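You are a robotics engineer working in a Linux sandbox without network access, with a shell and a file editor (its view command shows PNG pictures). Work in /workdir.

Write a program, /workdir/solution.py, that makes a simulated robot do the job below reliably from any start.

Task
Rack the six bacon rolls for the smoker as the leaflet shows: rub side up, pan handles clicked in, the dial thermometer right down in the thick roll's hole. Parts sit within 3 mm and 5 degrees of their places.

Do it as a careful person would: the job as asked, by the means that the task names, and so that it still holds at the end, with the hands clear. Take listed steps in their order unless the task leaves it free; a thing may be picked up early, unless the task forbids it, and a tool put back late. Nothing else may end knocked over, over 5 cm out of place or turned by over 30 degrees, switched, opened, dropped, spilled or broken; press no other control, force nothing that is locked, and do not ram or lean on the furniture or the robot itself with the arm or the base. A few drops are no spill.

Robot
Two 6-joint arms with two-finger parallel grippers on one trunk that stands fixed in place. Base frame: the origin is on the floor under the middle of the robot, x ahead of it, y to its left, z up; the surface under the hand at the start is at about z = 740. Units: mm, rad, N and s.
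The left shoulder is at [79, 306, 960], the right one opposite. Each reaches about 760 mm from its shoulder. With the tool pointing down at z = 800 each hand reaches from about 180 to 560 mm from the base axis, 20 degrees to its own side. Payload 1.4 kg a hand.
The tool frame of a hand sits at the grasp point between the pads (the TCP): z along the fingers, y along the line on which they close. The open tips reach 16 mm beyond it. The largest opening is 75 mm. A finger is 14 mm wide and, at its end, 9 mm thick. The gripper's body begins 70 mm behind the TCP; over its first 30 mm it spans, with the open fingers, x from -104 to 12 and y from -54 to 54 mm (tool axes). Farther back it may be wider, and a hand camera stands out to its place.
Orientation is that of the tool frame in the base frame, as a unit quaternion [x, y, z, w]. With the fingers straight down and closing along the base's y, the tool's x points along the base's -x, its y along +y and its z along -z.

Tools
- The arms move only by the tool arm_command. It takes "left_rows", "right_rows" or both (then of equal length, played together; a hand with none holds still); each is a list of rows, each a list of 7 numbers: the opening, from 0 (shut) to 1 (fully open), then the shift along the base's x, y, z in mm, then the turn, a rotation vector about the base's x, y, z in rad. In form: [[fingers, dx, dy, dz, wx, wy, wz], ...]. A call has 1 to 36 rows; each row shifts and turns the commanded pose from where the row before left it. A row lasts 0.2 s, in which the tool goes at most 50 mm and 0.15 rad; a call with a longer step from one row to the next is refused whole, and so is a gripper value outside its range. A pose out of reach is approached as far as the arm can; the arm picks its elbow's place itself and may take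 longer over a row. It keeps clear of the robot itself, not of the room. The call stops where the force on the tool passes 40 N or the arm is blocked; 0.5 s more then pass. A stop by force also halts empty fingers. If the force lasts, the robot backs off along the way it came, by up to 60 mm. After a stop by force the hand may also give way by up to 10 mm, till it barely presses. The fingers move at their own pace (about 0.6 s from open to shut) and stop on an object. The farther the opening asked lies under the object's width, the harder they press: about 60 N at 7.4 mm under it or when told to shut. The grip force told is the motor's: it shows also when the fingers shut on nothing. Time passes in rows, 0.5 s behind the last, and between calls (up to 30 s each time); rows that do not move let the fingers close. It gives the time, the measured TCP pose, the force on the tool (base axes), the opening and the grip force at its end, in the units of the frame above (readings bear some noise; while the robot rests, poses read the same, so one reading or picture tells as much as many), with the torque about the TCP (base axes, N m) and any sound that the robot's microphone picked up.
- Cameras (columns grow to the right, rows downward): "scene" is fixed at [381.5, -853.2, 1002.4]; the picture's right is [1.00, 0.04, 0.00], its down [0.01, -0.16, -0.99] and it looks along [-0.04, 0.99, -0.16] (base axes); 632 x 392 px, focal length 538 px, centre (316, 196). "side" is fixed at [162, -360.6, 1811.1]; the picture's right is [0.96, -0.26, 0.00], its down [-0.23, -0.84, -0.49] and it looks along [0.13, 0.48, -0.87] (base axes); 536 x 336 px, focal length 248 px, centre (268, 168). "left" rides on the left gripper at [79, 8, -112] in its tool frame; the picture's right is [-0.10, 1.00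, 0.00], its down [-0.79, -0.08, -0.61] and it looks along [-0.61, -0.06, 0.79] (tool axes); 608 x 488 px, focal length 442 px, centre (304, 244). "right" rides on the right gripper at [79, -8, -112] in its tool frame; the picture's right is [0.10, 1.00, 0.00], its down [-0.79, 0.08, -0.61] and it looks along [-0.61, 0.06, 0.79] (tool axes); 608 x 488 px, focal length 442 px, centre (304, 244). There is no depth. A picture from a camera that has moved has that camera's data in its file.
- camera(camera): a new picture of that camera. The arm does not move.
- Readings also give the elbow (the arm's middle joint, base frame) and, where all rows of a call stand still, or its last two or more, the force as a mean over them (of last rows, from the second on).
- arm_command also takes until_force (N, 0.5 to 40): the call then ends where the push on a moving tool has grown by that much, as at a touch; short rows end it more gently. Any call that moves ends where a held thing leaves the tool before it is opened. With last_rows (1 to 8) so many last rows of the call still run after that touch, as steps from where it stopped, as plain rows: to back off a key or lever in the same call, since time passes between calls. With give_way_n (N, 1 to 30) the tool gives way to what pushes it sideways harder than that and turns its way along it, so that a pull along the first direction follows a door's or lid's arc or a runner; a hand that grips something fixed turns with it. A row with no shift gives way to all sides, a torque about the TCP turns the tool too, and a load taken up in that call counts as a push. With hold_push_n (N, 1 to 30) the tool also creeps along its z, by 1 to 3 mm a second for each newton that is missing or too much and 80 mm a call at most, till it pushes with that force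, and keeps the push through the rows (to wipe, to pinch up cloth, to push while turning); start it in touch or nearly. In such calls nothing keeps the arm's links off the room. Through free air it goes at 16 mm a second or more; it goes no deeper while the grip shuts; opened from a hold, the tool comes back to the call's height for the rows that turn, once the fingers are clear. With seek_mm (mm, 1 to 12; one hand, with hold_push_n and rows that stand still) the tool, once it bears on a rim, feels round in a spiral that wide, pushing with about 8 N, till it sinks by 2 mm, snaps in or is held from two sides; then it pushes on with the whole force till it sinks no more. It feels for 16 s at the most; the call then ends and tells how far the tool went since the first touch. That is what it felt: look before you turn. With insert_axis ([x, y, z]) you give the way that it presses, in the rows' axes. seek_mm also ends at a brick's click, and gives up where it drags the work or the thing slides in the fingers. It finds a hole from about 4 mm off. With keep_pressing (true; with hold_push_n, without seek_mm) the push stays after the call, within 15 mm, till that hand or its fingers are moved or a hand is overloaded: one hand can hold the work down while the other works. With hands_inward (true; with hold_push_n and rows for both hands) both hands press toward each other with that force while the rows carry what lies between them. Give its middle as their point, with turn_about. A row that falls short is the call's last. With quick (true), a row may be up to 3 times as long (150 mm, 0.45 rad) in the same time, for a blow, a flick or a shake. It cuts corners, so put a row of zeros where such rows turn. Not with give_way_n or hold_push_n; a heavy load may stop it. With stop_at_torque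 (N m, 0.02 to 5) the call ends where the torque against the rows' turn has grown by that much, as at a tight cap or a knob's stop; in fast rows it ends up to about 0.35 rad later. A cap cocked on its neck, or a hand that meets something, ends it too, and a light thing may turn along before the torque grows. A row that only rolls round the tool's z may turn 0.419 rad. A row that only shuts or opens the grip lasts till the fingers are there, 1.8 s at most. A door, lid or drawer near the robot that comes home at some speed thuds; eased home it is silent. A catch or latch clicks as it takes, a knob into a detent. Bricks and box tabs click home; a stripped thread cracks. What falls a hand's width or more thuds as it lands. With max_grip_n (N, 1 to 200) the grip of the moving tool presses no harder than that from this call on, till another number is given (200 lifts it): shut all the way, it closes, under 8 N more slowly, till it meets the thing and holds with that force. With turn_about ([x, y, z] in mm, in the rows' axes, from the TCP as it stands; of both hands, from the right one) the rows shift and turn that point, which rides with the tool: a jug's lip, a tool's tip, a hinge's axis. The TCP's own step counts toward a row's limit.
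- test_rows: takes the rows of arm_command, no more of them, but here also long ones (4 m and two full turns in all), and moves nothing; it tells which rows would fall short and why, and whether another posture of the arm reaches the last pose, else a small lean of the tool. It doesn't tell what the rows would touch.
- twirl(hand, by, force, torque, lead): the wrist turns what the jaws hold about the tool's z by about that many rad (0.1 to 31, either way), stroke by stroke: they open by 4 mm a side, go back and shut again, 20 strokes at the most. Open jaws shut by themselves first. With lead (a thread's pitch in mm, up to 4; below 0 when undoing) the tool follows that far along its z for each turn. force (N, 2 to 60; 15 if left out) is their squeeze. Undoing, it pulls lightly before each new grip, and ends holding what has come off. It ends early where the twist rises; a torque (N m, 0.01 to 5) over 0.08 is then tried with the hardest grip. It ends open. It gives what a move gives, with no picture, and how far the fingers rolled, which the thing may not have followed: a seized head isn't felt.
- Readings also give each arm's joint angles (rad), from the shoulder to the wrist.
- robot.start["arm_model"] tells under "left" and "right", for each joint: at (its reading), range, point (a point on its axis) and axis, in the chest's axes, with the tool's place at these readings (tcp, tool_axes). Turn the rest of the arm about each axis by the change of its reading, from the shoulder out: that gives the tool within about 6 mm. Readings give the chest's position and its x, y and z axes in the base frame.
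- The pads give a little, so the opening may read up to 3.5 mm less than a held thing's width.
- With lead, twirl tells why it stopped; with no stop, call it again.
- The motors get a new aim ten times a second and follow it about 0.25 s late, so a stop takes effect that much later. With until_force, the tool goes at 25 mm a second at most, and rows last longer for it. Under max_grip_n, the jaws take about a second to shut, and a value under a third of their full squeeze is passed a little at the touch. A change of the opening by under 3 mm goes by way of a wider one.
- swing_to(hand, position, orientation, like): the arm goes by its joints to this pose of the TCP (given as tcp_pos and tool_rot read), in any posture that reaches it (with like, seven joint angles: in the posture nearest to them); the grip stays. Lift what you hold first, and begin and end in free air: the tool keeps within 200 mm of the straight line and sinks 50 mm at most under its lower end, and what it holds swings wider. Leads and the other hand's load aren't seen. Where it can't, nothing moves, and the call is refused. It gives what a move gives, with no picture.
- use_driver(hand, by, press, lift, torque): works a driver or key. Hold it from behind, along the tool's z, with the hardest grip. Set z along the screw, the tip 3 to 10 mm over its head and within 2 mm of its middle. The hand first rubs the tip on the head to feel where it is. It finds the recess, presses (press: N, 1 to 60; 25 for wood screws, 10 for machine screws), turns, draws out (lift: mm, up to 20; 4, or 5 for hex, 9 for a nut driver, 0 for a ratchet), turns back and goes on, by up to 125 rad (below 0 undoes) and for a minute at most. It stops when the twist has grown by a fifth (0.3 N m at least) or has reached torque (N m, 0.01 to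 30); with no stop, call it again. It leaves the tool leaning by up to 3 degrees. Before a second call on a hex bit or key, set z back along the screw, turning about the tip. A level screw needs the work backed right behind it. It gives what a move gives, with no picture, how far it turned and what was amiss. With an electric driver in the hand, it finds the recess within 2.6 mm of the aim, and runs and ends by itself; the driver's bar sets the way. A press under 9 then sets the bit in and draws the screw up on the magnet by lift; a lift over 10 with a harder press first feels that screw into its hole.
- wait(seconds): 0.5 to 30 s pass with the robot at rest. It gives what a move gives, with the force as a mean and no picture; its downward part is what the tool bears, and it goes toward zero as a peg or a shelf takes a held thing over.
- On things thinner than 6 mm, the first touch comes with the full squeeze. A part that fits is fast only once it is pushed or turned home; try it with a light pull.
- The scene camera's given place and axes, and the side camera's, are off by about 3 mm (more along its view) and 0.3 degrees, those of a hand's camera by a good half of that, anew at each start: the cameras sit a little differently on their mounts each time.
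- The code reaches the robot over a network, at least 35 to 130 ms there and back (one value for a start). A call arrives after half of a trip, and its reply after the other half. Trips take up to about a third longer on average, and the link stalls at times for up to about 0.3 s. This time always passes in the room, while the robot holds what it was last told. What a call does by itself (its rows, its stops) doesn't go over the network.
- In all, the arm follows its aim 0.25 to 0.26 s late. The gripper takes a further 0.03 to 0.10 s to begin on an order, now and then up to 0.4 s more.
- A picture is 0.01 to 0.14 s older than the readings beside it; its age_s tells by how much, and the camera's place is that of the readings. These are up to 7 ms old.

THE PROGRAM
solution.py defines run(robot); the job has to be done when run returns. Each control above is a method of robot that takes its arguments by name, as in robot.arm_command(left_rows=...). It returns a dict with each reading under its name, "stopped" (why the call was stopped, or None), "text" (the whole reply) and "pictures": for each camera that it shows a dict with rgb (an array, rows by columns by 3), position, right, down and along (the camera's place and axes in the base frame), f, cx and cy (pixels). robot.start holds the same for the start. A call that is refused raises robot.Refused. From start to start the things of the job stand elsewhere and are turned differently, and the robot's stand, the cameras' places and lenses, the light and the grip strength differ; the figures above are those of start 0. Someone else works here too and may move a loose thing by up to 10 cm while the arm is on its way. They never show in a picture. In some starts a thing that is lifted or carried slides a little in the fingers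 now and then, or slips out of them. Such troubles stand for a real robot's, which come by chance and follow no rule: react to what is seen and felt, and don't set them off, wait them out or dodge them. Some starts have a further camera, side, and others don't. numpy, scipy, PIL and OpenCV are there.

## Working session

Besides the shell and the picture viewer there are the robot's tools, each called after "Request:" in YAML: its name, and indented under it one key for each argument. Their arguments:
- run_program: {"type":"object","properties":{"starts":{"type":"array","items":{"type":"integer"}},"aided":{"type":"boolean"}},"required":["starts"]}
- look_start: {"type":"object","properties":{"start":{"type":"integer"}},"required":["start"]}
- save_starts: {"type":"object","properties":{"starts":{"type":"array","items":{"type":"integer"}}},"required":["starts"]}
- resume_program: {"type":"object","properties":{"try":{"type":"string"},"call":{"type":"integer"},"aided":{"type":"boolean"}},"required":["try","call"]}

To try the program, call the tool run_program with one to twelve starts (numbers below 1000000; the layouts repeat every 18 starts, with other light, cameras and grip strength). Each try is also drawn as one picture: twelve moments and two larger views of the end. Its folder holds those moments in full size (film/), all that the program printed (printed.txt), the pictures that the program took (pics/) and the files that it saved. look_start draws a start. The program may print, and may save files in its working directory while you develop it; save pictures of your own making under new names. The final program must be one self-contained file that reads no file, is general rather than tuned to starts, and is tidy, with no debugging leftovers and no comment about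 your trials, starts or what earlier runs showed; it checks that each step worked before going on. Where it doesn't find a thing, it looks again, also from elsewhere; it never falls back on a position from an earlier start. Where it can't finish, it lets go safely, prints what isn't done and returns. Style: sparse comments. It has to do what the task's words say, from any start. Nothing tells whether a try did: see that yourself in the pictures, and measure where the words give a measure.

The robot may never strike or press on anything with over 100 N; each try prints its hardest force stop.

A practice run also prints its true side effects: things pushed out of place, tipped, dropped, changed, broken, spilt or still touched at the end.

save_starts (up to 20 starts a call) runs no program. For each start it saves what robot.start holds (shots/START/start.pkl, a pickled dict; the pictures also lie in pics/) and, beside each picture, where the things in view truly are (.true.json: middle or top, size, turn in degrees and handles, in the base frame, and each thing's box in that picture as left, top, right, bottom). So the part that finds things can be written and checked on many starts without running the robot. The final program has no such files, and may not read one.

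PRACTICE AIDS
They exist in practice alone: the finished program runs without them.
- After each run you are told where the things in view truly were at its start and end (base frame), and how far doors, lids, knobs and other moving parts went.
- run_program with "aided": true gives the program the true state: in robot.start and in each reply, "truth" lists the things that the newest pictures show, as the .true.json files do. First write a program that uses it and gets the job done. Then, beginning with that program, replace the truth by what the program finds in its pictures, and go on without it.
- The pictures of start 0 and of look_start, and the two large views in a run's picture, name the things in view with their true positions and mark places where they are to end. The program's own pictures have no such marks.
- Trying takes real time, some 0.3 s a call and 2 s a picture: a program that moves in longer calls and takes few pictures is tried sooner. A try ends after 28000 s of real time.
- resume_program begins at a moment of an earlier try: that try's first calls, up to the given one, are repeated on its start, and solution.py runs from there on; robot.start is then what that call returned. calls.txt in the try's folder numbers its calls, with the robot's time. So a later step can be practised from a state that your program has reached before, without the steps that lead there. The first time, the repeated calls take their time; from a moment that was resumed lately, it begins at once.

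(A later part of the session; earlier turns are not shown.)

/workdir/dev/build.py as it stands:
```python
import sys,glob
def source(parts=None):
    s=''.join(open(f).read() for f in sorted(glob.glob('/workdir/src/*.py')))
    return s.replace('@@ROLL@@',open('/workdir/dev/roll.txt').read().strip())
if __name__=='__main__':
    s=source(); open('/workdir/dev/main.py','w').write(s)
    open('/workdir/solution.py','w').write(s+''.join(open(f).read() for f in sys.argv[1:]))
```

```bash
cd /workdir && cat src/d_world.py src/e_plan.py
```

```text
# ---------------------------------------------------------------- what is known

# An arm's errors: joint offsets, joint sag, base shift, a part that changes with posture, and
# the camera's seat.
ARM_ERROR = np.hstack([[.05] * 6, 1e-4, [.015] * 4, 1e-4, [20] * 3, [.6] * 3, [.0025] * 3,
                       [1.8] * 3, [.004] * 3])
POSTURE_ERROR = np.arange(15, 21)
ARM_STATE = {"left": np.arange(27), "right": 27 + np.arange(27)}
SLIP = spread(2, .4, 2, .01, .06, .01)          # in the tool frame
CLOSING = spread(.6, 1.5, .6, .04, .015, .04)
SMOKER = np.array([(200, 900, 700, 400, 230, 260, 0)])
HINTS = {RACK_BOARD: (HANDLE, chain(QUARTERS[1::2], pose(p=-HANDLE_BLOCKS))),
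         HANDLE: (RACK_BOARD, chain(pose(p=HANDLE_BLOCKS), QUARTERS[1])),
         MEAT_BOARD: (THERMOMETER, chain(QUARTERS, shift(*-BLOCK))),
         THERMOMETER: (MEAT_BOARD, shift(*BLOCK)[None])}


@dataclass(eq=False)
class Thing:
    shape: Shape
    pose: np.ndarray            # in the base frame, or in the camera of the hand that holds it
    state: np.ndarray           # where its pose, and the bias of its matches, are in the filter
    bias_state: np.ndarray
    bias: np.ndarray = 0
    eye: np.ndarray = 0         # from where it was last seen, in its own frame
    holder: str = None
    width: float = 0            # of the fingers round it
    lost: bool = False
    doubts: int = 0             # looks since it was found lying oddly, till another view agrees
    misses: int = 0             # how often it could not be made out between the fingers


def turned(M):
    """Carries a covariance from a frame's parent axes into the frame's own."""
    return adjoint(pose(M[:3, :3].T))


class World:
    """A Kalman filter over both arms' errors and all things' poses."""

    def __init__(self):
        self.error = {hand: np.zeros(27) for hand in SIDE}
        self.P = spread(ARM_ERROR, ARM_ERROR)
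        self.joints, self.things, self.slopes = {}, [], {}
        self.fences = [(TRUNK, np.eye(4)), (SMOKER, np.eye(4))]
        self.edge = 100                             # of the table, at the robot's side
        self.sore = {hand: [] for hand in SIDE}     # tool poses at which something went wrong
        for hand, s in SIDE.items():
            # Taken together, the errors leave a tool within millimetres of where it is read.
            q, J = backward(hand, shift(380, 150 * s, 800) @ DOWN), np.zeros((2, len(self.P)))
            nudged = self.tool(hand, q, 1e-5 * np.eye(27)) - forward(hand, q)
            J[:, ARM_STATE[hand]] = nudged[:, :2, 3].T * 1e5
            self.measure(lambda: (np.zeros(2), J, spread(6, 6)))

    def all(self, *shapes):
        return [t for t in self.things if t.shape in shapes]

    def held(self, hand):
        return next((t for t in self.things if t.holder == hand), None)

    def fade(self, i, keep, sigma):
        self.P[i] *= keep
        self.P[:, i] *= keep
        self.P[i, i] += (1 - keep ** 2) * sigma ** 2

    def correct(self, step):
        for hand in SIDE:
            self.error[hand] += step[ARM_STATE[hand]]
        for thing in self.things:
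            thing.pose = thing.pose @ twist(step[thing.state])
            thing.bias = thing.bias + step[thing.bias_state]

    def measure(self, model):
        """Takes in a measurement; model() gives its miss, slopes and covariance."""
        total = np.zeros(len(self.P))
        for _ in range(2):
            miss, J, R = model()
            K = np.linalg.solve(J @ self.P @ J.T + R, J @ self.P).T
            step = K @ (miss + J @ total) - total
            total += step
            self.correct(step)
        self.P -= K @ J @ self.P
        self.P = (self.P + self.P.T) / 2

    def surprise(self, miss, J, R):
        return miss @ np.linalg.solve(J @ self.P @ J.T + R, miss)

    # the arms

    def moved(self, hand, q):
        if hand in self.joints:
            far, angle = gap(forward(hand, self.joints[hand]), forward(hand, q))
            keep = np.exp(-(far + 200 * angle) / 150)
            self.error[hand][POSTURE_ERROR] *= keep
            self.fade(ARM_STATE[hand][POSTURE_ERROR], keep, ARM_ERROR[POSTURE_ERROR])
        self.joints[hand] = q
        self.slopes.pop(hand, None)

    @staticmethod
    def levers(hand, q):
        heights = forward(hand, np.vstack([q, q + 1e-4 * np.eye(6)]))[:, 2, 3]
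        return (heights[1:] - heights[0]) * 1e4 / 300

    def tool(self, hand, q=None, e=None):
        q = self.joints[hand] if q is None else q
        e = self.error[hand] if e is None else e
        true = q + e[..., :6] + e[..., 6:12] * self.levers(hand, q if q.ndim == 1 else q[0])
        return pose(p=e[..., 12:15]) @ forward(hand, true) @ twist(e[..., 15:21])

    def camera(self, hand, e=None):
        e = self.error[hand] if e is None else e
        return self.tool(hand, e=e) @ twist(e[..., 21:]) @ CAMERA[hand]

    def camera_slopes(self, hand):
        if hand not in self.slopes:
            nudged = self.camera(hand, self.error[hand] + 1e-5 * np.eye(27))
            self.slopes[hand] = untwist(inv(self.camera(hand)) @ nudged).T * 1e5
        return self.slopes[hand]

    def sure_of(self, hand):
        """Whether pictures have told where this hand's camera points."""
        J, i = self.camera_slopes(hand)[3:], ARM_STATE[hand]
        return np.trace(J @ self.P[np.ix_(i, i)] @ J.T) < .07 ** 2

    def joints_for(self, hand, tool):
        """The readings at which the tool truly has this pose."""
        e = self.error[hand]
        true = backward(hand, pose(p=-e[12:15]) @ tool @ inv(twist(e[15:21])))
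        q = true - e[:6]
        if q.ndim == 1:
            q = q - e[6:12] * self.levers(hand, np.maximum(q, JOINT_LOW))
        q[..., 2] = np.minimum(q[..., 2], true[..., 2] + .12)
        return q

    # the things

    def where(self, thing):
        return self.camera(thing.holder) @ thing.pose if thing.holder else thing.pose

    def in_tool(self, thing):
        return inv(self.tool(thing.holder)) @ self.where(thing)

    def in_camera(self, thing, hand):
        """The thing's pose in a camera, and how that changes with the filter's state."""
        M = inv(self.camera(hand)) @ self.where(thing)
        J = np.zeros((6, len(self.P)))
        J[:, thing.state] = np.eye(6)
        J[:, ARM_STATE[hand]] -= adjoint(inv(M)) @ self.camera_slopes(hand)
        if thing.holder:
            J[:, ARM_STATE[thing.holder]] += (adjoint(inv(thing.pose))
                                              @ self.camera_slopes(thing.holder))
        return M, J

    def add(self, shape):
        self.things.append(Thing(shape, np.eye(4), *(len(self.P) + np.arange(12).reshape(2, 6))))
        self.P = np.pad(self.P, (0, 12))
        return self.things[-1]

    def reset(self, thing, M, covariance):
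        self.fade(thing.state, 0, 0)
        self.fade(thing.bias_state, 0, 1)
        thing.pose, thing.bias, thing.lost = M, np.zeros(6), False
        self.loosen(thing, covariance)

    def reframe(self, thing, M):
        """Puts a thing's frame at M in its present frame."""
        F = np.eye(len(self.P))
        F[np.ix_(thing.state, thing.state)] = adjoint(inv(M))
        thing.pose, self.P = thing.pose @ M, F @ self.P @ F.T

    def loosen(self, thing, covariance):
        self.P[np.ix_(thing.state, thing.state)] += covariance

    def slack(self, thing, size):
        """Covariance for having slipped in the fingers, or having been pushed."""
        if thing.holder:
            A = adjoint(inv(self.in_tool(thing)))
            return A @ SLIP @ A.T * size ** 2
        if thing.shape.grasps is None:
            return spread(2, 2, .01, 1e-4, 1e-4, .015) * size ** 2
        return spread(2, 2, 1, .08 if thing.shape in ROLLS else .04, .02, .03) * size ** 2

    def hand_over(self, thing, hand):
        """From now on the thing rides with this hand, or with None stays where it is."""
        arm, F = hand or thing.holder, np.eye(len(self.P))
        M = inv(self.camera(arm)) @ self.where(thing)
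        F[np.ix_(thing.state, ARM_STATE[arm])] = ((-1 if hand else 1) * adjoint(inv(M))
                                                  @ self.camera_slopes(arm))
        self.P = F @ self.P @ F.T
        thing.pose, thing.holder = M if hand else self.where(thing), hand

    def compare(self, thing, hand, found):
        """A match's miss, slopes and noise. Most of its error lasts while the view does."""
        M, J = self.in_camera(thing, hand)
        size = np.repeat([1, 50], 3)
        values, axes = np.linalg.eigh(found.covariance * np.outer(size, size))
        J[:, thing.bias_state] = L = axes * np.sqrt(2 * values) @ axes.T / size[:, None]
        return untwist(inv(M) @ found.pose) - L @ thing.bias, J, found.covariance / 2

    def update(self, thing, hand, found):
        self.measure(lambda: self.compare(thing, hand, found))

    def new_view(self, thing, M):
        eye = inv(M)[:3, 3]
        keep = np.exp(-2 * norm(eye - thing.eye) / norm(eye))
        thing.eye, thing.bias = eye, keep * thing.bias
        self.fade(thing.bias_state, keep, 1)

    def rests(self, thing, anchor, height):
        """Takes in that a thing rests at this height in the anchor's frame, if that can be so."""
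        def model():
            hand = thing.holder or "left"
            (A, JA), (B, JB) = self.in_camera(anchor, hand), self.in_camera(thing, hand)
            M = inv(A) @ B
            J = M[2, :3] @ (JB - adjoint(inv(M)) @ JA)[:3]
            return np.array([height - M[2, 3]]), J[None], spread(.4)

        if self.surprise(*model()) < 12:
            self.measure(model)

    # pictures

    def blockers(self, camera, skip, *more):
        bodies = [(t.shape.boxes, self.where(t)) for t in self.things
                  if t.shape.solid and not t.lost and t not in skip]
        bodies += [(TRUNK + (0, 0, 0, 22, 22, 0, 0), np.eye(4)), *more]
        frames = np.vstack([inv(M @ pose(p=boxes[:, :3])) for boxes, M in bodies])
        return frames @ camera, np.vstack([boxes[:, 3:6] for boxes, _ in bodies])

    def match(self, picture, thing, slack, least_share):
        M, J = self.in_camera(thing, picture.hand)
        S = J @ self.P @ J.T + spread([.4] * 3, [.004] * 3) + slack
        blockers = self.blockers(self.camera(picture.hand), [thing])
        return match(picture, thing.shape, M, S, blockers, least_share)

    def check_arm(self, picture, pan):
        """Trusts both an arm and the pan's place less if the pan fits best well off it."""
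        i, doubt, slack = ARM_STATE[picture.hand], spread(.5 * ARM_ERROR), self.slack(pan, 4)
        J = self.in_camera(pan, picture.hand)[1][:, i]
        tight, free = (self.match(picture, pan, S, .5) for S in (0, slack + J @ doubt @ J.T))
        if tight and free and free.quality > max(tight.quality - .01, .8):
            miss, slopes, noise = self.compare(pan, picture.hand, free)
            if self.surprise(miss, slopes, noise + self.slack(pan, 1)) > 30:
                self.P[np.ix_(i, i)] += doubt
                self.loosen(pan, slack)

    def refind(self, picture, thing):
        """Matches a thing ever farther from its pose. Rates it: 0 not in sight, over 1 there."""
        hand, shape, rating, best = picture.hand, thing.shape, 0, None
        for size in (0, 1, 3):
            slack = self.slack(thing, size)
            found = self.match(picture, thing, slack, .3 if size else shape.glimpse)
            if found is None:
                break
            miss, slopes, noise = self.compare(thing, hand, found)
            worth = max(found.quality - .025 * size / found.share, .01) / shape.good
            if self.surprise(miss, slopes, noise + slack) > 20:
                worth = min(worth, .7)
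            if (worth > 1 or found.share > .5) and worth > rating + .06 * (rating > 1):
                rating, best = worth, (slack, found)
            if worth > 1.2 or worth > 1 and found.share < .5:
                break
        if rating > 1:
            self.loosen(thing, best[0])
            self.update(thing, hand, best[1])
            thing.doubts *= not best[1].telling
        return rating

    def track(self, picture):
        """Matches the known things. Gives, for each that the picture tells of, if it is there."""
        ratings = {}
        for thing in self.things:
            M = self.in_camera(thing, picture.hand)[0]
            if not thing.lost and picture.shows(apply(M, thing.shape.hull)).any():
                self.loosen(thing, self.slack(thing, .03))
                self.new_view(thing, M)
                if thing.shape is PAN:
                    self.check_arm(picture, thing)
                ratings[thing] = self.refind(picture, thing)
                if thing.holder and 0 < ratings[thing] <= 1:
                    self.loosen(thing, self.slack(thing, 3))
        seen = {t: bool(r > 1) for t, r in ratings.items() if r and not .72 < r <= 1}
        for thing in seen:
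            if not thing.holder and (ratings[thing] < .65 or self.fenced(thing.pose[:3, 3])):
                thing.lost = any(seen.values())
        return seen

    def discover(self, picture, shapes, seen, thorough):
        """Searches a picture for things of these shapes, besides those seen in it."""
        hand, shape, sure = picture.hand, shapes[0], self.sure_of(picture.hand)

        def known():
            return [t for t in self.all(*shapes) if seen.get(t, sure and not t.lost)]

        def missing():
            return sum(s.count for s in shapes) - len(known())

        for k, rest in enumerate(shape.rests if thorough else shape.rests[:1]):
            if not missing():
                return
            taken = [apply(self.where(t), t.shape.hull) for t in known()]
            hits = scan(picture, self.camera(hand), rest, taken, self.edge, missing() + 5)
            hints, hits = ([M for M in spots if not self.fenced(M[:3, 3] + (0, 0, TABLE + 30))]
                           for spots in (self.hints(shape) * (k == 0), hits))
            for hit in hints + hits[:missing() + 2]:
                best = missing() and self.examine(picture, shapes, k, hit)
                if best and not any(self.in_line(t, hand, best[3]) for t in known()):
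                    thing = self.adopt(hand, seen, *best)
                    if thing:
                        seen[thing] = True
                        thing.doubts = max(thing.doubts, int(k > 0 or best[1][2, 2] < .9))

    def hints(self, shape):
        """Where a board, or what stands in its blocks, would be to judge by the other."""
        other, offsets = HINTS.get(shape, (None, None))
        return [shift(*M[:2, 3]) @ rz(np.arctan2(M[1, 0], M[0, 0]))
                for thing in self.all(other)[:1] for M in self.where(thing) @ offsets]

    def fenced(self, point):
        return any(box_distance(apply(inv(M), point[None]), boxes) < 3 for boxes, M in self.fences)

    def overlap(self, thing, M):
        return norm(self.where(thing)[:3, 3] - M[:3, 3]) < 30

    def in_line(self, thing, hand, found):
        sight = unit(found.pose[:3, 3])
        return norm(np.cross(self.in_camera(thing, hand)[0][:3, 3], sight)) < 25

    def floats(self, thing):
        return self.clearance(apply(thing.pose, thing.shape.hull)[None], thing)[0] > 16

    def examine(self, picture, shapes, k, spot):
        """The best match among the shapes and their variants at a spot on the table."""
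        hand, best, in_block = picture.hand, None, shapes[0] is THERMOMETER and not k
        least = .34 if in_block else .42 if shapes[0] in BOARDS else .6
        arm = self.P[np.ix_(ARM_STATE[hand], ARM_STATE[hand])]
        near = [t for t in self.all(*shapes) if self.overlap(t, spot @ shapes[0].rests[k].pose)]
        block = MEAT_BOARD.boxes[1:], spot @ shift(*-BLOCK[:2], TABLE)
        blockers = self.blockers(self.camera(hand), near, *[block] * in_block)
        for n, variant in enumerate(shapes[0].rests[k].variants):
            for shape in shapes:
                rest, sigma = shape.rests[k].pose, shape.rests[k].sigma
                M = spot @ rest @ variant
                A = turned(rest @ variant)
                guess = inv(self.camera(hand)) @ M
                J = adjoint(inv(guess)) @ self.camera_slopes(hand)
                S = J @ arm @ J.T
                # The search has already told where in the picture it is.
                across = np.c_[guess[:2, :3], np.zeros((2, 3))] @ S
                S -= across.T @ np.linalg.solve(across[:, :3] @ guess[:2, :3].T + np.eye(2), across)
                found = match(picture, shape, guess, S + A @ spread(sigma) @ A.T, blockers,
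                              least - (.25 if n and shape is RACK else .1))
                if (found and found.quality > (best[3].quality if best else shape.good + .07)
                        and (shape is RACK or found.share > least) and found.telling
                        and not wrong_roll(picture, shape, found.pose, blockers)):
                    free = spread(np.add(sigma, (40, 40, 0, 0, 0, .4)))
                    best = shape, M, A @ free @ A.T, found
            if n % 2 and best and best[3].quality > best[0].good + .18:
                break
        return best if best and best[3].share > least else None

    def adopt(self, hand, seen, shape, M, covariance, found):
        others = sorted((t for t in self.all(shape) if not seen.get(t) and not t.holder),
                        key=lambda t: norm(t.pose[:3, 3] - M[:3, 3]))
        for thing, twin in itertools.product(others, HEADINGS[:1 + shape.two_way]):
            A = adjoint(twin)
            alike = Match(found.pose @ twin, A @ found.covariance @ A.T, found.quality, found.share)
            if not thing.lost and self.surprise(*self.compare(thing, hand, alike)) < 40:
                self.update(thing, hand, alike)
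                return thing
        thing = next((t for t in others if t.lost or self.overlap(t, M)), None)
        if thing is None and len(self.all(shape)) < shape.count:
            thing = self.add(shape)
        if thing:
            self.reset(thing, M, covariance)
            self.update(thing, hand, found)
        return thing

    # room

    def clearance(self, points, *skip):
        """For each set of points, how far it keeps from everything (up to 30 mm)."""
        least = np.minimum(points[..., 2].min(-1) - TABLE, 30)
        bodies = [(t.shape.boxes, t.pose) for t in self.things
                  if not (t.holder or t.lost or t in skip)]
        which = np.repeat(np.arange(len(points)), points.shape[1])
        points = points.reshape(-1, 3)
        for boxes, M in bodies + self.fences:
            local = apply(inv(M), points)
            near = np.all((local > (boxes[:, :3] - boxes[:, 3:6]).min(0) - 30)
                          & (local < (boxes[:, :3] + boxes[:, 3:6]).max(0) + 30), 1)
            np.minimum.at(least, which[near], box_distance(local[near], boxes))
        return least


# ---------------------------------------------------------------- planning

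STEP_COST = 12                  # of setting a thing down on the way
LEEWAY_COST = 60                # of making do with smaller margins
RUN_UP = 70                     # mm that the hand comes in and goes off along its fingers


@dataclass(eq=False)
class Place:
    anchor: Thing
    offset: np.ndarray
    final: bool = False
    cost: float = 0
    deeper: float = 0           # than the thing's usual depth

    def pose(self, height=0):
        return self.anchor.pose @ shift(z=height) @ self.offset

    def feet(self, shape):
        heights = shape.hull @ self.offset[2, :3]
        return shape.hull[heights < heights.min() + 3]


def free_places(world, thing, board, stances=np.eye(4), drop=0, cost=0):
    """Places at the roomiest spots on a board."""
    shape = thing.shape
    points = shape.hull if shape.skin is None else shape.skin[::7, :3]
    spots = grid(np.arange(-105, 106, 15), np.arange(-60, 61, 15), [12])
    reach = np.ptp(shape.hull, axis=0).max() / 2
    rings = np.vstack([circle((0, 0, 30), r, 16)[:, :3] for r in np.arange(10, reach + 30, 15)])
    around = apply(board.pose, (spots[:, None] + rings).reshape(-1, 1, 3))
    room = world.clearance(around, thing).reshape(len(spots), -1).mean(1) - norm(spots) / 300
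    offsets = []
    for _ in range(4):
        spot = spots[room.argmax()]
        room[norm(spots - spot) < 60] = -np.inf
        for M in chain(rz(degrees(0, 315, 45)), stances):
            offsets.append(shift(*spot[:2], 10 + drop - (points @ M[2, :3]).min()) @ M)
    clear = world.clearance(apply(board.pose @ shift(z=12) @ offsets, points), thing)
    return [Place(board, M, cost=cost) for M, c in zip(offsets, clear) if c > 8]


def lift(shape):
    return 80 if shape is THERMOMETER else shape.depth + 18


def open_for(width, room):
    return np.minimum(width + room, FULL_OPENING)


def grasp_costs(world, thing, hand, at, grasps, widths, leeway):
    """How awkward each grasp is, with the thing at each pose; inf where it cannot be done."""
    tools = (at[:, None] @ grasps).reshape(-1, 4, 4)
    openings = np.tile(open_for(widths, 8), len(at))
    shut = hand_points(hand, 0)
    slide, outer = hand_points(hand, 1) - shut, ConvexHull(shut).vertices
    shut, slide = np.vstack([shut, shut[outer] - (0, 0, RUN_UP)]), np.vstack([slide, slide[outer]])
    down, lean = -tools[:, 2, 2], abs(tools[:, 2, 1])
    steep = (down > .3 - .1 * leeway) & (lean < .72 + .1 * leeway)
    fair = down > -.1 if thing.shape.plugs else steep
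    lowest = (tools[:, 2, :3] @ shut[outer].T).min(1) + tools[:, 2, 3]
    i = np.flatnonzero(fair & (lowest > TABLE - 4))
    free, costs = np.ones(len(i)), np.full(len(tools), np.inf)
    for up, back in ((lift(thing.shape), 0), (0, RUN_UP), (0, 0)):
        q = world.joints_for(hand, shift(z=up) @ tools[i] @ shift(z=-back))
        free = np.minimum(free, joint_room(q))
        ok = free > -.05 * min(leeway, 1)
        ok[ok] = allowed(hand, q[ok])
        i, free = i[ok], free[ok]
    for part in np.array_split(np.arange(len(i)), 1 + len(i) // 2000):
        k = i[part]
        clear = world.clearance(apply(tools[k], shut + slide * openings[k, None, None]), thing)
        costs[k] = (np.where(clear > .5 - 3.5 * leeway, 0, np.inf) + 3 * np.maximum(-clear, 0)
                    + (np.arccos(down[k].clip(-1, 1)) / .5) ** 2 + (lean[k] / .2) ** 2
                    + 5 * ramp(-free[part], -.25, 0) ** 2 + 4 * ramp(-clear, -8, 0) ** 2)
    failures = 0
    for sore in world.sore[hand]:
        far = norm(tools[i, :3, 3] - sore[:3, 3])
        turned_by = norm((tools[i] - sore)[:, :3, :3].reshape(-1, 9))
        failures += np.exp(-(far / 30) ** 2 - (turned_by / .45) ** 2)
    costs[i] += 3 * failures * (1 + failures)
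    return costs.reshape(len(at), len(grasps))


class Plan:
    """The cheapest way to bring a thing to a goal, setting it down at stops if need be."""

    def __init__(self, world, thing, goals, stops=(), leeway=0):
        self.world, self.thing, self.places, self.leeway = world, thing, [*goals, *stops], leeway
        self.at = np.reshape([p.pose() for p in self.places], (-1, 4, 4))
        self.to_go = np.array([p.cost for p in goals] + [np.inf] * len(stops))
        if stops:
            costs = self.costs(self.at)
            for _ in range(3):
                onward = (costs + self.to_go[:, None]).min(0)
                self.to_go = np.minimum(self.to_go, STEP_COST + (costs + onward).min(1))

    def costs(self, at, which=slice(None)):
        """For each pose, the costs of the left hand's grasps and then of the right hand's."""
        shape = self.thing.shape
        return np.hstack([shape.dislike[which] / 2
                          + grasp_costs(self.world, self.thing, hand, at, shape.grasps[which],
                                        shape.widths[which], self.leeway) for hand in SIDE])

    def pick(self):
        """Cost, hand, grasp and width for taking the thing where it lies."""
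        shape = self.thing.shape
        here = self.costs(self.thing.pose[None]).reshape(2, -1)
        which, useful = np.flatnonzero(here.min(0) < np.inf), self.to_go < np.inf
        if not len(which):
            return np.inf, None
        onward = self.costs(self.at[useful], which) + self.to_go[useful, None]
        costs = here[:, which].ravel() + onward.min(0, initial=np.inf)
        hand, k = divmod(costs.argmin(), len(which))
        return costs.min(), list(SIDE)[hand], shape.grasps[which[k]], shape.widths[which[k]]

    def put(self):
        """Cost and place for setting the thing down as it sits in the hand."""
        grasp = inv(self.world.in_tool(self.thing))[None]
        costs = grasp_costs(self.world, self.thing, self.thing.holder, self.at, grasp,
                            np.array([self.thing.width + 2]), self.leeway + 1)[:, 0] + self.to_go
        return min(zip(costs, self.places), key=lambda pair: pair[0], default=(np.inf, None))


def joint_path(start, end, rise):
    """From one posture to another, with the wrist raised on the way."""
    t = np.linspace(0, 1, 61)[:, None]
    edge = .22 * (rise > 0)
    along = ramp(t, edge / 2, 1 - edge / 2)
    q = start + (end - start) * along
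    reach = 20 + 264 * np.sin(q[:, 1:2]) + 252 * np.sin(q[:, 1:2] + q[:, 2:3] - .24)
    bump = np.sin(np.pi / 2 * ramp(np.minimum(t, 1 - t), 0, .22))
    q = q + bump * rise / np.maximum(reach, 200) * np.array([0, -1, 0, 1, 0, 0])
    return np.clip(q, np.minimum(JOINT_LOW, np.minimum(start, end)), JOINT_HIGH)


def vantages(hand, target, distances):
    """Tool poses from which the hand's camera sees the target clear of the fingers."""
    tools = chain(rz(degrees(-180, 160, 20)), ry(-degrees(0, 40, 10)), DOWN)
    cameras = tools @ CAMERA[hand]
    ray = cameras[:, :3, :3] @ unit(np.array([0, -.24, 1]))
    return np.vstack([pose(p=target - d * ray - cameras[:, :3, 3]) @ tools for d in distances])
```

```bash
cd /workdir && cat src/f_hands.py; cat dev/replay.py
```

```text
# ---------------------------------------------------------------- moving and looking

class Mishap(Exception):
    """A step went wrong and is to be tried anew."""


PARKED = {hand: shift(260, 430 * s, 1000) @ rz(.6 * s) @ DOWN for hand, s in SIDE.items()}


def camera_pose(data):
    u, _, v = np.linalg.svd(np.c_[data["right"], data["down"], data["along"]])
    return pose(u @ v, data["position"])


class Hands:
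    def __init__(self, robot):
        self.robot, self.world = robot, World()
        self.fingers = {hand: 1.0 for hand in SIDE}
        self.parked, self.sounds, self.last_goal = set(), [], None
        self.take(robot.start)
        # Where each tool would read if its joints did not stick.
        self.aim = {hand: self.reading(hand) for hand in SIDE}
        self.ordered = {hand: np.zeros(3) for hand in SIDE}     # the sum of all rows' shifts
        self.mount = {hand: inv(self.reading(hand)) @ camera_pose(robot.start["pictures"][hand])
                      for hand in SIDE}

    def take(self, reply):
        self.reply = reply
        self.sounds += re.findall("snap|pop", str(reply.get("heard")))
        for hand in SIDE:
            self.world.moved(hand, backward(hand, self.reading(hand)))

    def reading(self, hand):
        return pose(Rotation.from_quat(self.reply[hand + "_tool_rot"]).as_matrix(),
                    self.reply[hand + "_tcp_pos"])

    def width(self, hand):
        return self.reply[hand + "_gripper_width"]

    def command(self, hand, steps, **options):
        """Plays rows of shifts and turns. Gives why they stopped, if they did."""
        self.parked.discard(hand)
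        for first in range(0, len(steps), 36):
            rows = [[self.fingers[hand], *map(float, step)] for step in steps[first:first + 36]]
            try:
                self.take(self.robot.arm_command(**{hand + "_rows": rows}, **options))
            except self.robot.Refused as refusal:
                self.aim[hand] = self.reading(hand)
                raise Mishap(str(refusal)) from None
            self.ordered[hand] += np.sum(rows, 0)[1:4]
            stopped, thing = self.reply["stopped"], self.world.held(hand)
            if stopped:
                self.aim[hand] = self.reading(hand)
            if thing and ("left the tool" in str(stopped) or self.width(hand) < thing.width / 2):
                self.world.hand_over(thing, None)
                self.aim[hand], thing.lost = self.reading(hand), True
                raise Mishap(f"the {thing.shape.name} slipped out")
            if stopped:
                return stopped
        return None

    def follow(self, hand, path, pace, touching=False, **options):
        """Goes through poses as the arm reads them, gently at both ends."""
        path = np.concatenate([self.aim[hand][None], path])
        far, angle = gap(path[:-1], path[1:])
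        length = np.r_[0, np.cumsum(np.maximum(far / pace, angle / min(.11, pace / 250)) + 1e-6)]
        count = int(length[-1] + 1 + (length[-1] > 2))
        weights = np.minimum(1, np.minimum(np.arange(count), np.arange(count)[::-1]) / 2 + .5)
        marks = np.r_[0, np.cumsum(weights)] / weights.sum() * length[-1]
        i = np.searchsorted(length, marks).clip(1, len(path) - 1)
        part = (marks - length[i - 1]) / (length[i] - length[i - 1])
        poses = path[i - 1] @ twist(untwist(inv(path[i - 1]) @ path[i]) * part[:, None])
        turns = poses[1:, :3, :3] @ poses[:-1, :3, :3].swapaxes(1, 2)
        steps = np.c_[np.diff(poses[:, :3, 3], axis=0), Rotation.from_matrix(turns).as_rotvec()]
        self.aim[hand] = path[-1]
        stopped = self.command(hand, np.vstack([steps, np.zeros(6)]), **options)
        if not touching:
            short = untwist(inv(self.reading(hand)) @ self.aim[hand])
            self.aim[hand] = self.reading(hand) @ twist(short * min(.5, 1 / (norm(short) + .01)))
        return stopped

    def move(self, hand, tool, pace=12, **options):
        """Goes straight to a true pose of the tool."""
        q = self.world.joints_for(hand, tool)
        if joint_room(q) < -.06:
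            raise Mishap("out of reach")
        return self.follow(hand, forward(hand, q)[None], pace, **options)

    def settle(self, hand, tool, tolerance, points=np.zeros((1, 3))):
        """Repeats a move till these points of the tool are there, but pushes on no hindrance."""
        lags = []
        while True:
            now = self.world.tool(hand)
            miss = norm((apply(now, points) - apply(tool, points)) * (1, 1, min(tolerance / 2, 1)))
            if miss.max() < tolerance and gap(now, tool)[1] < .02 or len(lags) == 7:
                break
            if lags and norm(lags[-1] - lags[0]) > 5:
                self.command(hand, [(*lags[0] - lags[-1], 0, 0, 0)])
                break
            stopped = self.move(hand, tool, 8, until_force=18)
            if stopped or norm(np.array(self.reply[hand + "_ft_force"])) > 16:
                raise Mishap("the hand met something")
            lags.append(self.ordered[hand] - self.reading(hand)[:3, 3])
        if miss.max() > tolerance + 3:
            raise Mishap("the hand does not get there")

    def set_fingers(self, hand, opening, **options):
        self.fingers[hand] = float(np.clip(opening / FULL_OPENING, 0, 1))
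        self.command(hand, np.zeros((1, 6)), **options)

    def body(self, hand):
        """Points on the gripper and on what it holds, in the tool frame."""
        points, thing = hand_points(hand, self.width(hand)), self.world.held(hand)
        if thing:
            points = np.vstack([points, apply(self.world.in_tool(thing), thing.shape.hull)])
        return points

    def travel(self, hand, tool):
        """Goes over everything in the way to a true pose, with the other arm out of the way."""
        world = self.world
        for other in SIDE.keys() - self.parked - {hand}:
            self.park(other)
        self.swing(hand, world.joints_for(hand, tool))

    def swing(self, hand, end):
        world, body, best = self.world, self.body(hand), None
        for rise in (0, 30, 60, 100, 150, 200):
            q = joint_path(world.joints[hand], end, rise)
            tools = world.tool(hand, q)
            clear = world.clearance(apply(tools, body))
            gone = norm(tools[:, None, :3, 3] - tools[[0, -1], :3, 3])
            spare = (clear - np.minimum((clear[[0, -1]] - 1 + gone / 6).min(1), 24)).min()
            if best is None or spare > best[0]:
                best = spare, q
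            if spare >= 0:
                break
        if self.follow(hand, forward(hand, best[1][1:]), 26 if world.held(hand) else 38):
            raise Mishap("the arm met something")

    def park(self, hand):
        self.swing(hand, backward(hand, PARKED[hand]))
        self.parked.add(hand)

    def see(self, hand, *wanted, thorough=False):
        """Takes a picture, follows up the known things, and searches it for the wanted shapes."""
        data = self.robot.camera(camera=hand)["pictures"][hand]
        self.world.moved(hand, backward(hand, camera_pose(data) @ inv(self.mount[hand])))
        picture = Picture(data, hand, self.width(hand))
        seen = self.world.track(picture) if self.world.sure_of(hand) else {}
        for shapes in wanted:
            self.world.discover(picture, shapes, seen, thorough)
        return seen

    def look(self, hands, target, points, weights, distances, before, thing=None):
        """Goes where a camera sees the most of the weighted points, from a new side if it can."""
        world, best = self.world, None
        skip = [t for t in world.things if t.holder or t is thing]
        frames, halves = world.blockers(np.eye(4), skip)
        for hand in hands:
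            lens = Lens(self.robot.start["pictures"][hand], hand, self.width(hand))
            tools = vantages(hand, target, distances)
            q = world.joints_for(hand, tools)
            ok = (joint_room(q) > .05) & allowed(hand, q)
            if ok.any():
                body = apply(tools[ok], self.body(hand))
                ok[ok] = (world.clearance(body) > 29) & (body[..., 2].min(1) > TABLE + 125)
            if not ok.any():
                continue
            tools, q, cameras = tools[ok], q[ok], tools[ok] @ CAMERA[hand]
            X, rays = apply(inv(cameras), points), unit(cameras[:, None, :3, 3] - points)
            shown = (lens.shows(X, 12 if thing else 30) * ramp(-X[..., 2], -750, -400)
                     * ramp(rays[..., 2], .35, .8))
            for row, sight, camera in zip(shown, X, cameras):
                row[row > 0] *= ~hidden(sight[row > 0], frames @ camera, halves)
            score = shown @ weights / weights.sum() * (1 - .04 * norm(q - world.joints[hand]))
            score *= (300 / norm(X).mean(1)) ** .3
            for old in before:
                far, angle = gap(old, tools)
                score *= 1 - .8 * np.exp(-(far / 150) ** 2 - (angle / .7) ** 2)
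            k = score.argmax()
            if best is None or score[k] > best[0]:
                best = score[k], hand, tools[k], shown[k]
        if best is None:
            return None, np.zeros(len(points))
        _, hand, tool, shown = best
        self.travel(hand, tool)
        before.append(tool)
        return hand, shown

    def look_at(self, thing, before, *wanted, hands=None):
        M = self.world.where(thing)
        points = apply(M, thing.shape.hull)
        size = np.ptp(thing.shape.hull, axis=0).max()
        for hand in hands or sorted(SIDE, key=lambda h: (h in self.parked, -SIDE[h] * M[1, 3])):
            if self.look([hand], points.mean(0), points, np.ones(len(points)),
                         np.array([160, 210, 260]) + .6 * size, before, thing)[0]:
                return self.see(hand, *wanted, thorough=True).get(thing)
        return None

    def search(self, near, *wanted):
        """Looks over the table from a spot outward till all things of these shapes are known."""
        def missing():
            return [s for shapes in wanted for s in shapes
                    if sum(not t.lost for t in self.world.all(s)) < s.count]

        def around(spot, radius):
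            return 1 / (1 + (norm(cells[:, :2] - spot[:2]) / radius) ** 4)

        world, before = self.world, []
        cells = grid(np.arange(world.edge + 45, 730, 30), np.arange(-660, 680, 30), [TABLE + 25])
        unseen, thorough = np.ones(len(cells)), False
        for _ in range(40):
            if thing := next((t for t in world.things if t.doubts), None):
                thing.doubts += 1
                self.look_at(thing, before, kin(thing.shape))
                if thing.lost or thing.doubts > 3 or not thing.doubts and world.floats(thing):
                    thing.lost, thing.doubts = True, 0
                continue
            if not (lacking := missing()):
                return
            homes = [M[:3, 3] for shape in lacking if shape.plugs for M in world.hints(shape)]
            weights = unseen * (.02 + around(near, 170) + sum(4 * around(p, 70) for p in homes))
            crowd = np.exp(-(norm(cells[:, None] - cells) / 110) ** 2) @ weights
            target = cells[crowd.argmax()]
            hands = [h for h in SIDE if SIDE[h] * target[1] > -150 and world.sure_of(h)]
            hand, shown = self.look(hands or list(SIDE), target, cells, weights, (330, 420), before)
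            unseen *= 1 - np.maximum(.85 * shown ** .5, .5 * (norm(cells - target) < 100))
            count = sum(not t.lost for t in world.things)
            if hand:
                self.see(hand, *[s for s in wanted if set(s) & set(lacking)], thorough=thorough)
            if not thorough and count >= sum(not t.lost for t in world.things):
                unseen[:], thorough = 1, True
        world.things = [t for t in world.things if not (t.lost and t.shape in BOARDS)]
        if needed := [s.name for s in missing() if s not in BOARDS]:
            raise Stuck("not found: " + ", ".join(needed))
import sys,pickle,glob,os,time; sys.path.insert(0,'/workdir/dev')
import build; open(f'/workdir/tmp/_m{os.getpid()}','w').write(build.source()); os.replace(f'/workdir/tmp/_m{os.getpid()}','/workdir/dev/main.py')
import main; from main import *
from util import mont,draw,vecd
np.set_printoptions(precision=2,suppress=True,linewidth=200)
SH={s.name:s for s in (PAN,RACK_BOARD,MEAT_BOARD,RACK,HANDLE,THERMOMETER,SLIM,THICK)}
NAMES = {'pan': 'blue drip pan', 'rack': 'wire cradle rack', 'slim roll': 'slim bacon roll', 'thick roll': 'thick bacon roll', 'thermometer': 'dial meat thermometer', 'handle': 'red pan handle', 'rack board': 'rack board', 'meat board': 'white meat board'}
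MID = {'pan': 15, 'rack': 13.5, 'thermometer': -40.5, 'handle': -31, 'rack board': 18, 'meat board': 40}
def rundir(r): return glob.glob(f'/workdir/runs/{r}*')[0]
def load(r):
    d=rundir(r); L=pickle.load(open(d+'/log.pkl','rb'))
    for s,f in zip(L['sees'],sorted(f for f in glob.glob(d+'/pics/*.png') if '/000_' not in f)): s['file']=f
    return L
def restore(s):
    if 'extra' not in s:
        n=len(s['things']); i=np.r_[np.arange(54),(54+12*np.arange(n)[:,None]+np.arange(6)).ravel()]; P=np.eye(54+12*n); P[np.ix_(i,i)]=s['P']; s=dict(s,P=P,extra=[(np.zeros(6),0,0)]*n)
    w=World(); w.error={h:e.copy() for h,e in s['error'].items()}; w.P=s['P'].astype(float); w.joints=dict(s['joints']); w.fences=list(s['fences'])
    w.things=[Thing(SH[n],M.copy(),*(54+12*i+np.arange(12).reshape(2,6)),*s['extra'][i][:2],holder=h,lost=l) for i,(n,M,h,l) in enumerate(s['things'])]; return w
def data(s): return dict(s['data'],rgb=np.ascontiguousarray(cv2.imread(s['file'])[...,::-1]))
def pic(s): return Picture(data(s),s['hand'],s['width'])
def readq(s):
    d=s['data']; u,_,v=np.linalg.svd(np.c_[d['right'],d['down'],d['along']]); return backward(s['hand'],pose(u@v,d['position'])@inv(s.get('mount',CAMERA[s['hand']])))
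NOB=(np.zeros((0,4,4)),np.zeros((0,3)))
def paint(im,p,shape,M,blockers=NOB,col=(0,255,0),sc=1):
    v=View(p,shape,M,blockers,6)
    if v.empty: return
    X=apply(M,v.edges[:,:3]); uv=p.project(X); al=unit(p.project(apply(M,v.edges[:,:3]+v.edges[:,3:6]*.1))-uv); n=al[:,::-1]*(1,-1); w=v.edges[:,15]*p.f/X[:,2]
    for k in range(len(uv)):
        for s in ((-1,1) if w[k]>0 else (0,)): draw(im,np.array([uv[k]+s*w[k]*n[k]+u*al[k]*1.5 for u in (-1,1)]),col,sc)
def overlay(s,w=None,sc=1):
    w=w or restore(s['post']); p=pic(s); im=cv2.imread(s['file']); im=cv2.resize(im,None,fx=sc,fy=sc,interpolation=cv2.INTER_CUBIC)
    for t in w.things:
        M=w.in_camera(t,s['hand'])[0]
        if not t.lost and p.shows(apply(M,t.shape.hull)).any(): paint(im,p,t.shape,M,w.blockers(w.camera(s['hand']),[t]),(0,255,255) if t.holder else (0,255,0),sc)
    return im
def byn(L,n): return next(s for s in L['sees'] if s['n']==n)
if __name__=='__main__':
    ims=[];lab=[];sc=float(os.environ.get('SC',.8)); raw=os.environ.get('RAW')
    for a in sys.argv[1:]:
        r,ns=a.split(':'); L=load(r)
        for n in ns.split(','): s=byn(L,int(n)); ims.append(cv2.imread(s['file'])[:410] if raw else overlay(s)[:410]); lab.append(r+':'+n)
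    mont(ims,min(len(ims),int(os.environ.get('C',3))),sc=sc,labels=lab)
```

```bash
cd /workdir && grep -E "^(WORK_ON|PICK|PUT|MISHAP|LOCATE|INSPECT|DROP|  =>|   #)" runs/041_start303/notes.txt | cut -c1-190 | tail -75; RAW=1 SC=.7 C=3 python dev/replay.py 041_start303:133,135,137,139,150,162
```

```text
WORK_ON far rack
PICK rack1 right w=58 at [ 318.4 -327.3  750. ] z=[0.01, 0.17, -0.99] y=[-1.0, 0.04, 0.0]
PUT rack1 w=57.1 final=True at [475.3  -8.9 743.9] z=[0.0, 0.18, -0.98] intool [ 2.9  0.3 20.3]
   #55 heard: thud F [-2.4, -0.7, 0.2]
DROP rack [ 386.9 -256.7  858.3]
MISHAP dropped
  => off [ 83.8 249.4 114.5   0.7   0.2  -0.6]
WORK_ON far rack
LOCATE rack1
PICK rack1 right w=58 at [ 354.  -283.3  750.2] z=[0.03, 0.5, -0.87] y=[-1.0, 0.04, -0.01]
PUT rack1 w=57.0 final=True at [476.1  -9.  743.9] z=[0.0, 0.5, -0.86] intool [ 7.   0.2 20.4]
DROP rack [ 424.  -206.4  821.1]
MISHAP dropped
  => off [ 48.7 198.2  77.2   1.1   0.9  -0.1]
WORK_ON far rack
LOCATE rack1
PICK rack1 left w=58 at [ 391.  -244.3  771. ] z=[0.05, -0.66, -0.75] y=[1.0, -0.03, 0.09]
PUT rack1 w=56.6 final=True at [476.7 -10.  743.9] z=[-0.01, -0.65, -0.76] intool [ 8.3  0.1 21. ]
   #91 stopped in row 12 (left hand): the held thing left the tool; the commanded pose is now the measured one F [1.5, -1.2, 0.0]
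MISHAP the rack slipped out
  => off [ 8.2 35.6 82.1 -0.3  1.  -0.1]
WORK_ON far rack
LOCATE rack1
PICK rack1 left w=58 at [471.3 -47.1 750.1] z=[0.02, -0.34, -0.94] y=[1.0, 0.04, 0.0]
PUT rack1 w=56.8 final=True at [476.8 -11.1 743.8] z=[-0.01, -0.35, -0.94] intool [ 4.3 -0.2 21.6]
  => off [-0.7  1.5  0.1 -0.2 -0.5  0.1]
WORK_ON near rack
PICK rack0 right w=58 at [ 453.6 -330.7  750.3] z=[-0.01, -0.0, -1.0] y=[1.0, -0.05, -0.01]
PUT rack0 w=56.6 final=True at [356.5  -9.  744.1] z=[-0.0, 0.0, -1.0] intool [ 0.  -0.3 20.7]
   #131 stopped in row 13 (right hand): the held thing left the tool; the commanded pose is now the measured one F [0.2, -0.6, -0.6]
DROP rack [ 410.2 -241.9  878.2]
MISHAP dropped
  => off [  57.3 -231.9  134.4    0.2   -0.1 -137.5]
WORK_ON near rack
LOCATE rack0Traceback (most recent call last):
  File "/workdir/dev/replay.py", line 41, in <module>
    for n in ns.split(','): s=byn(L,int(n)); ims.append(cv2.imread(s['file'])[:410] if raw else overlay(s)[:410]); lab.append(r+':'+n)
                              ~~~^^^^^^^^^^
  File "/workdir/dev/replay.py", line 36, in byn
    def byn(L,n): return next(s for s in L['sees'] if s['n']==n)
                         ~~~~^^^^^^^^^^^^^^^^^^^^^^^^^^^^^^^^^^^
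StopIteration
```

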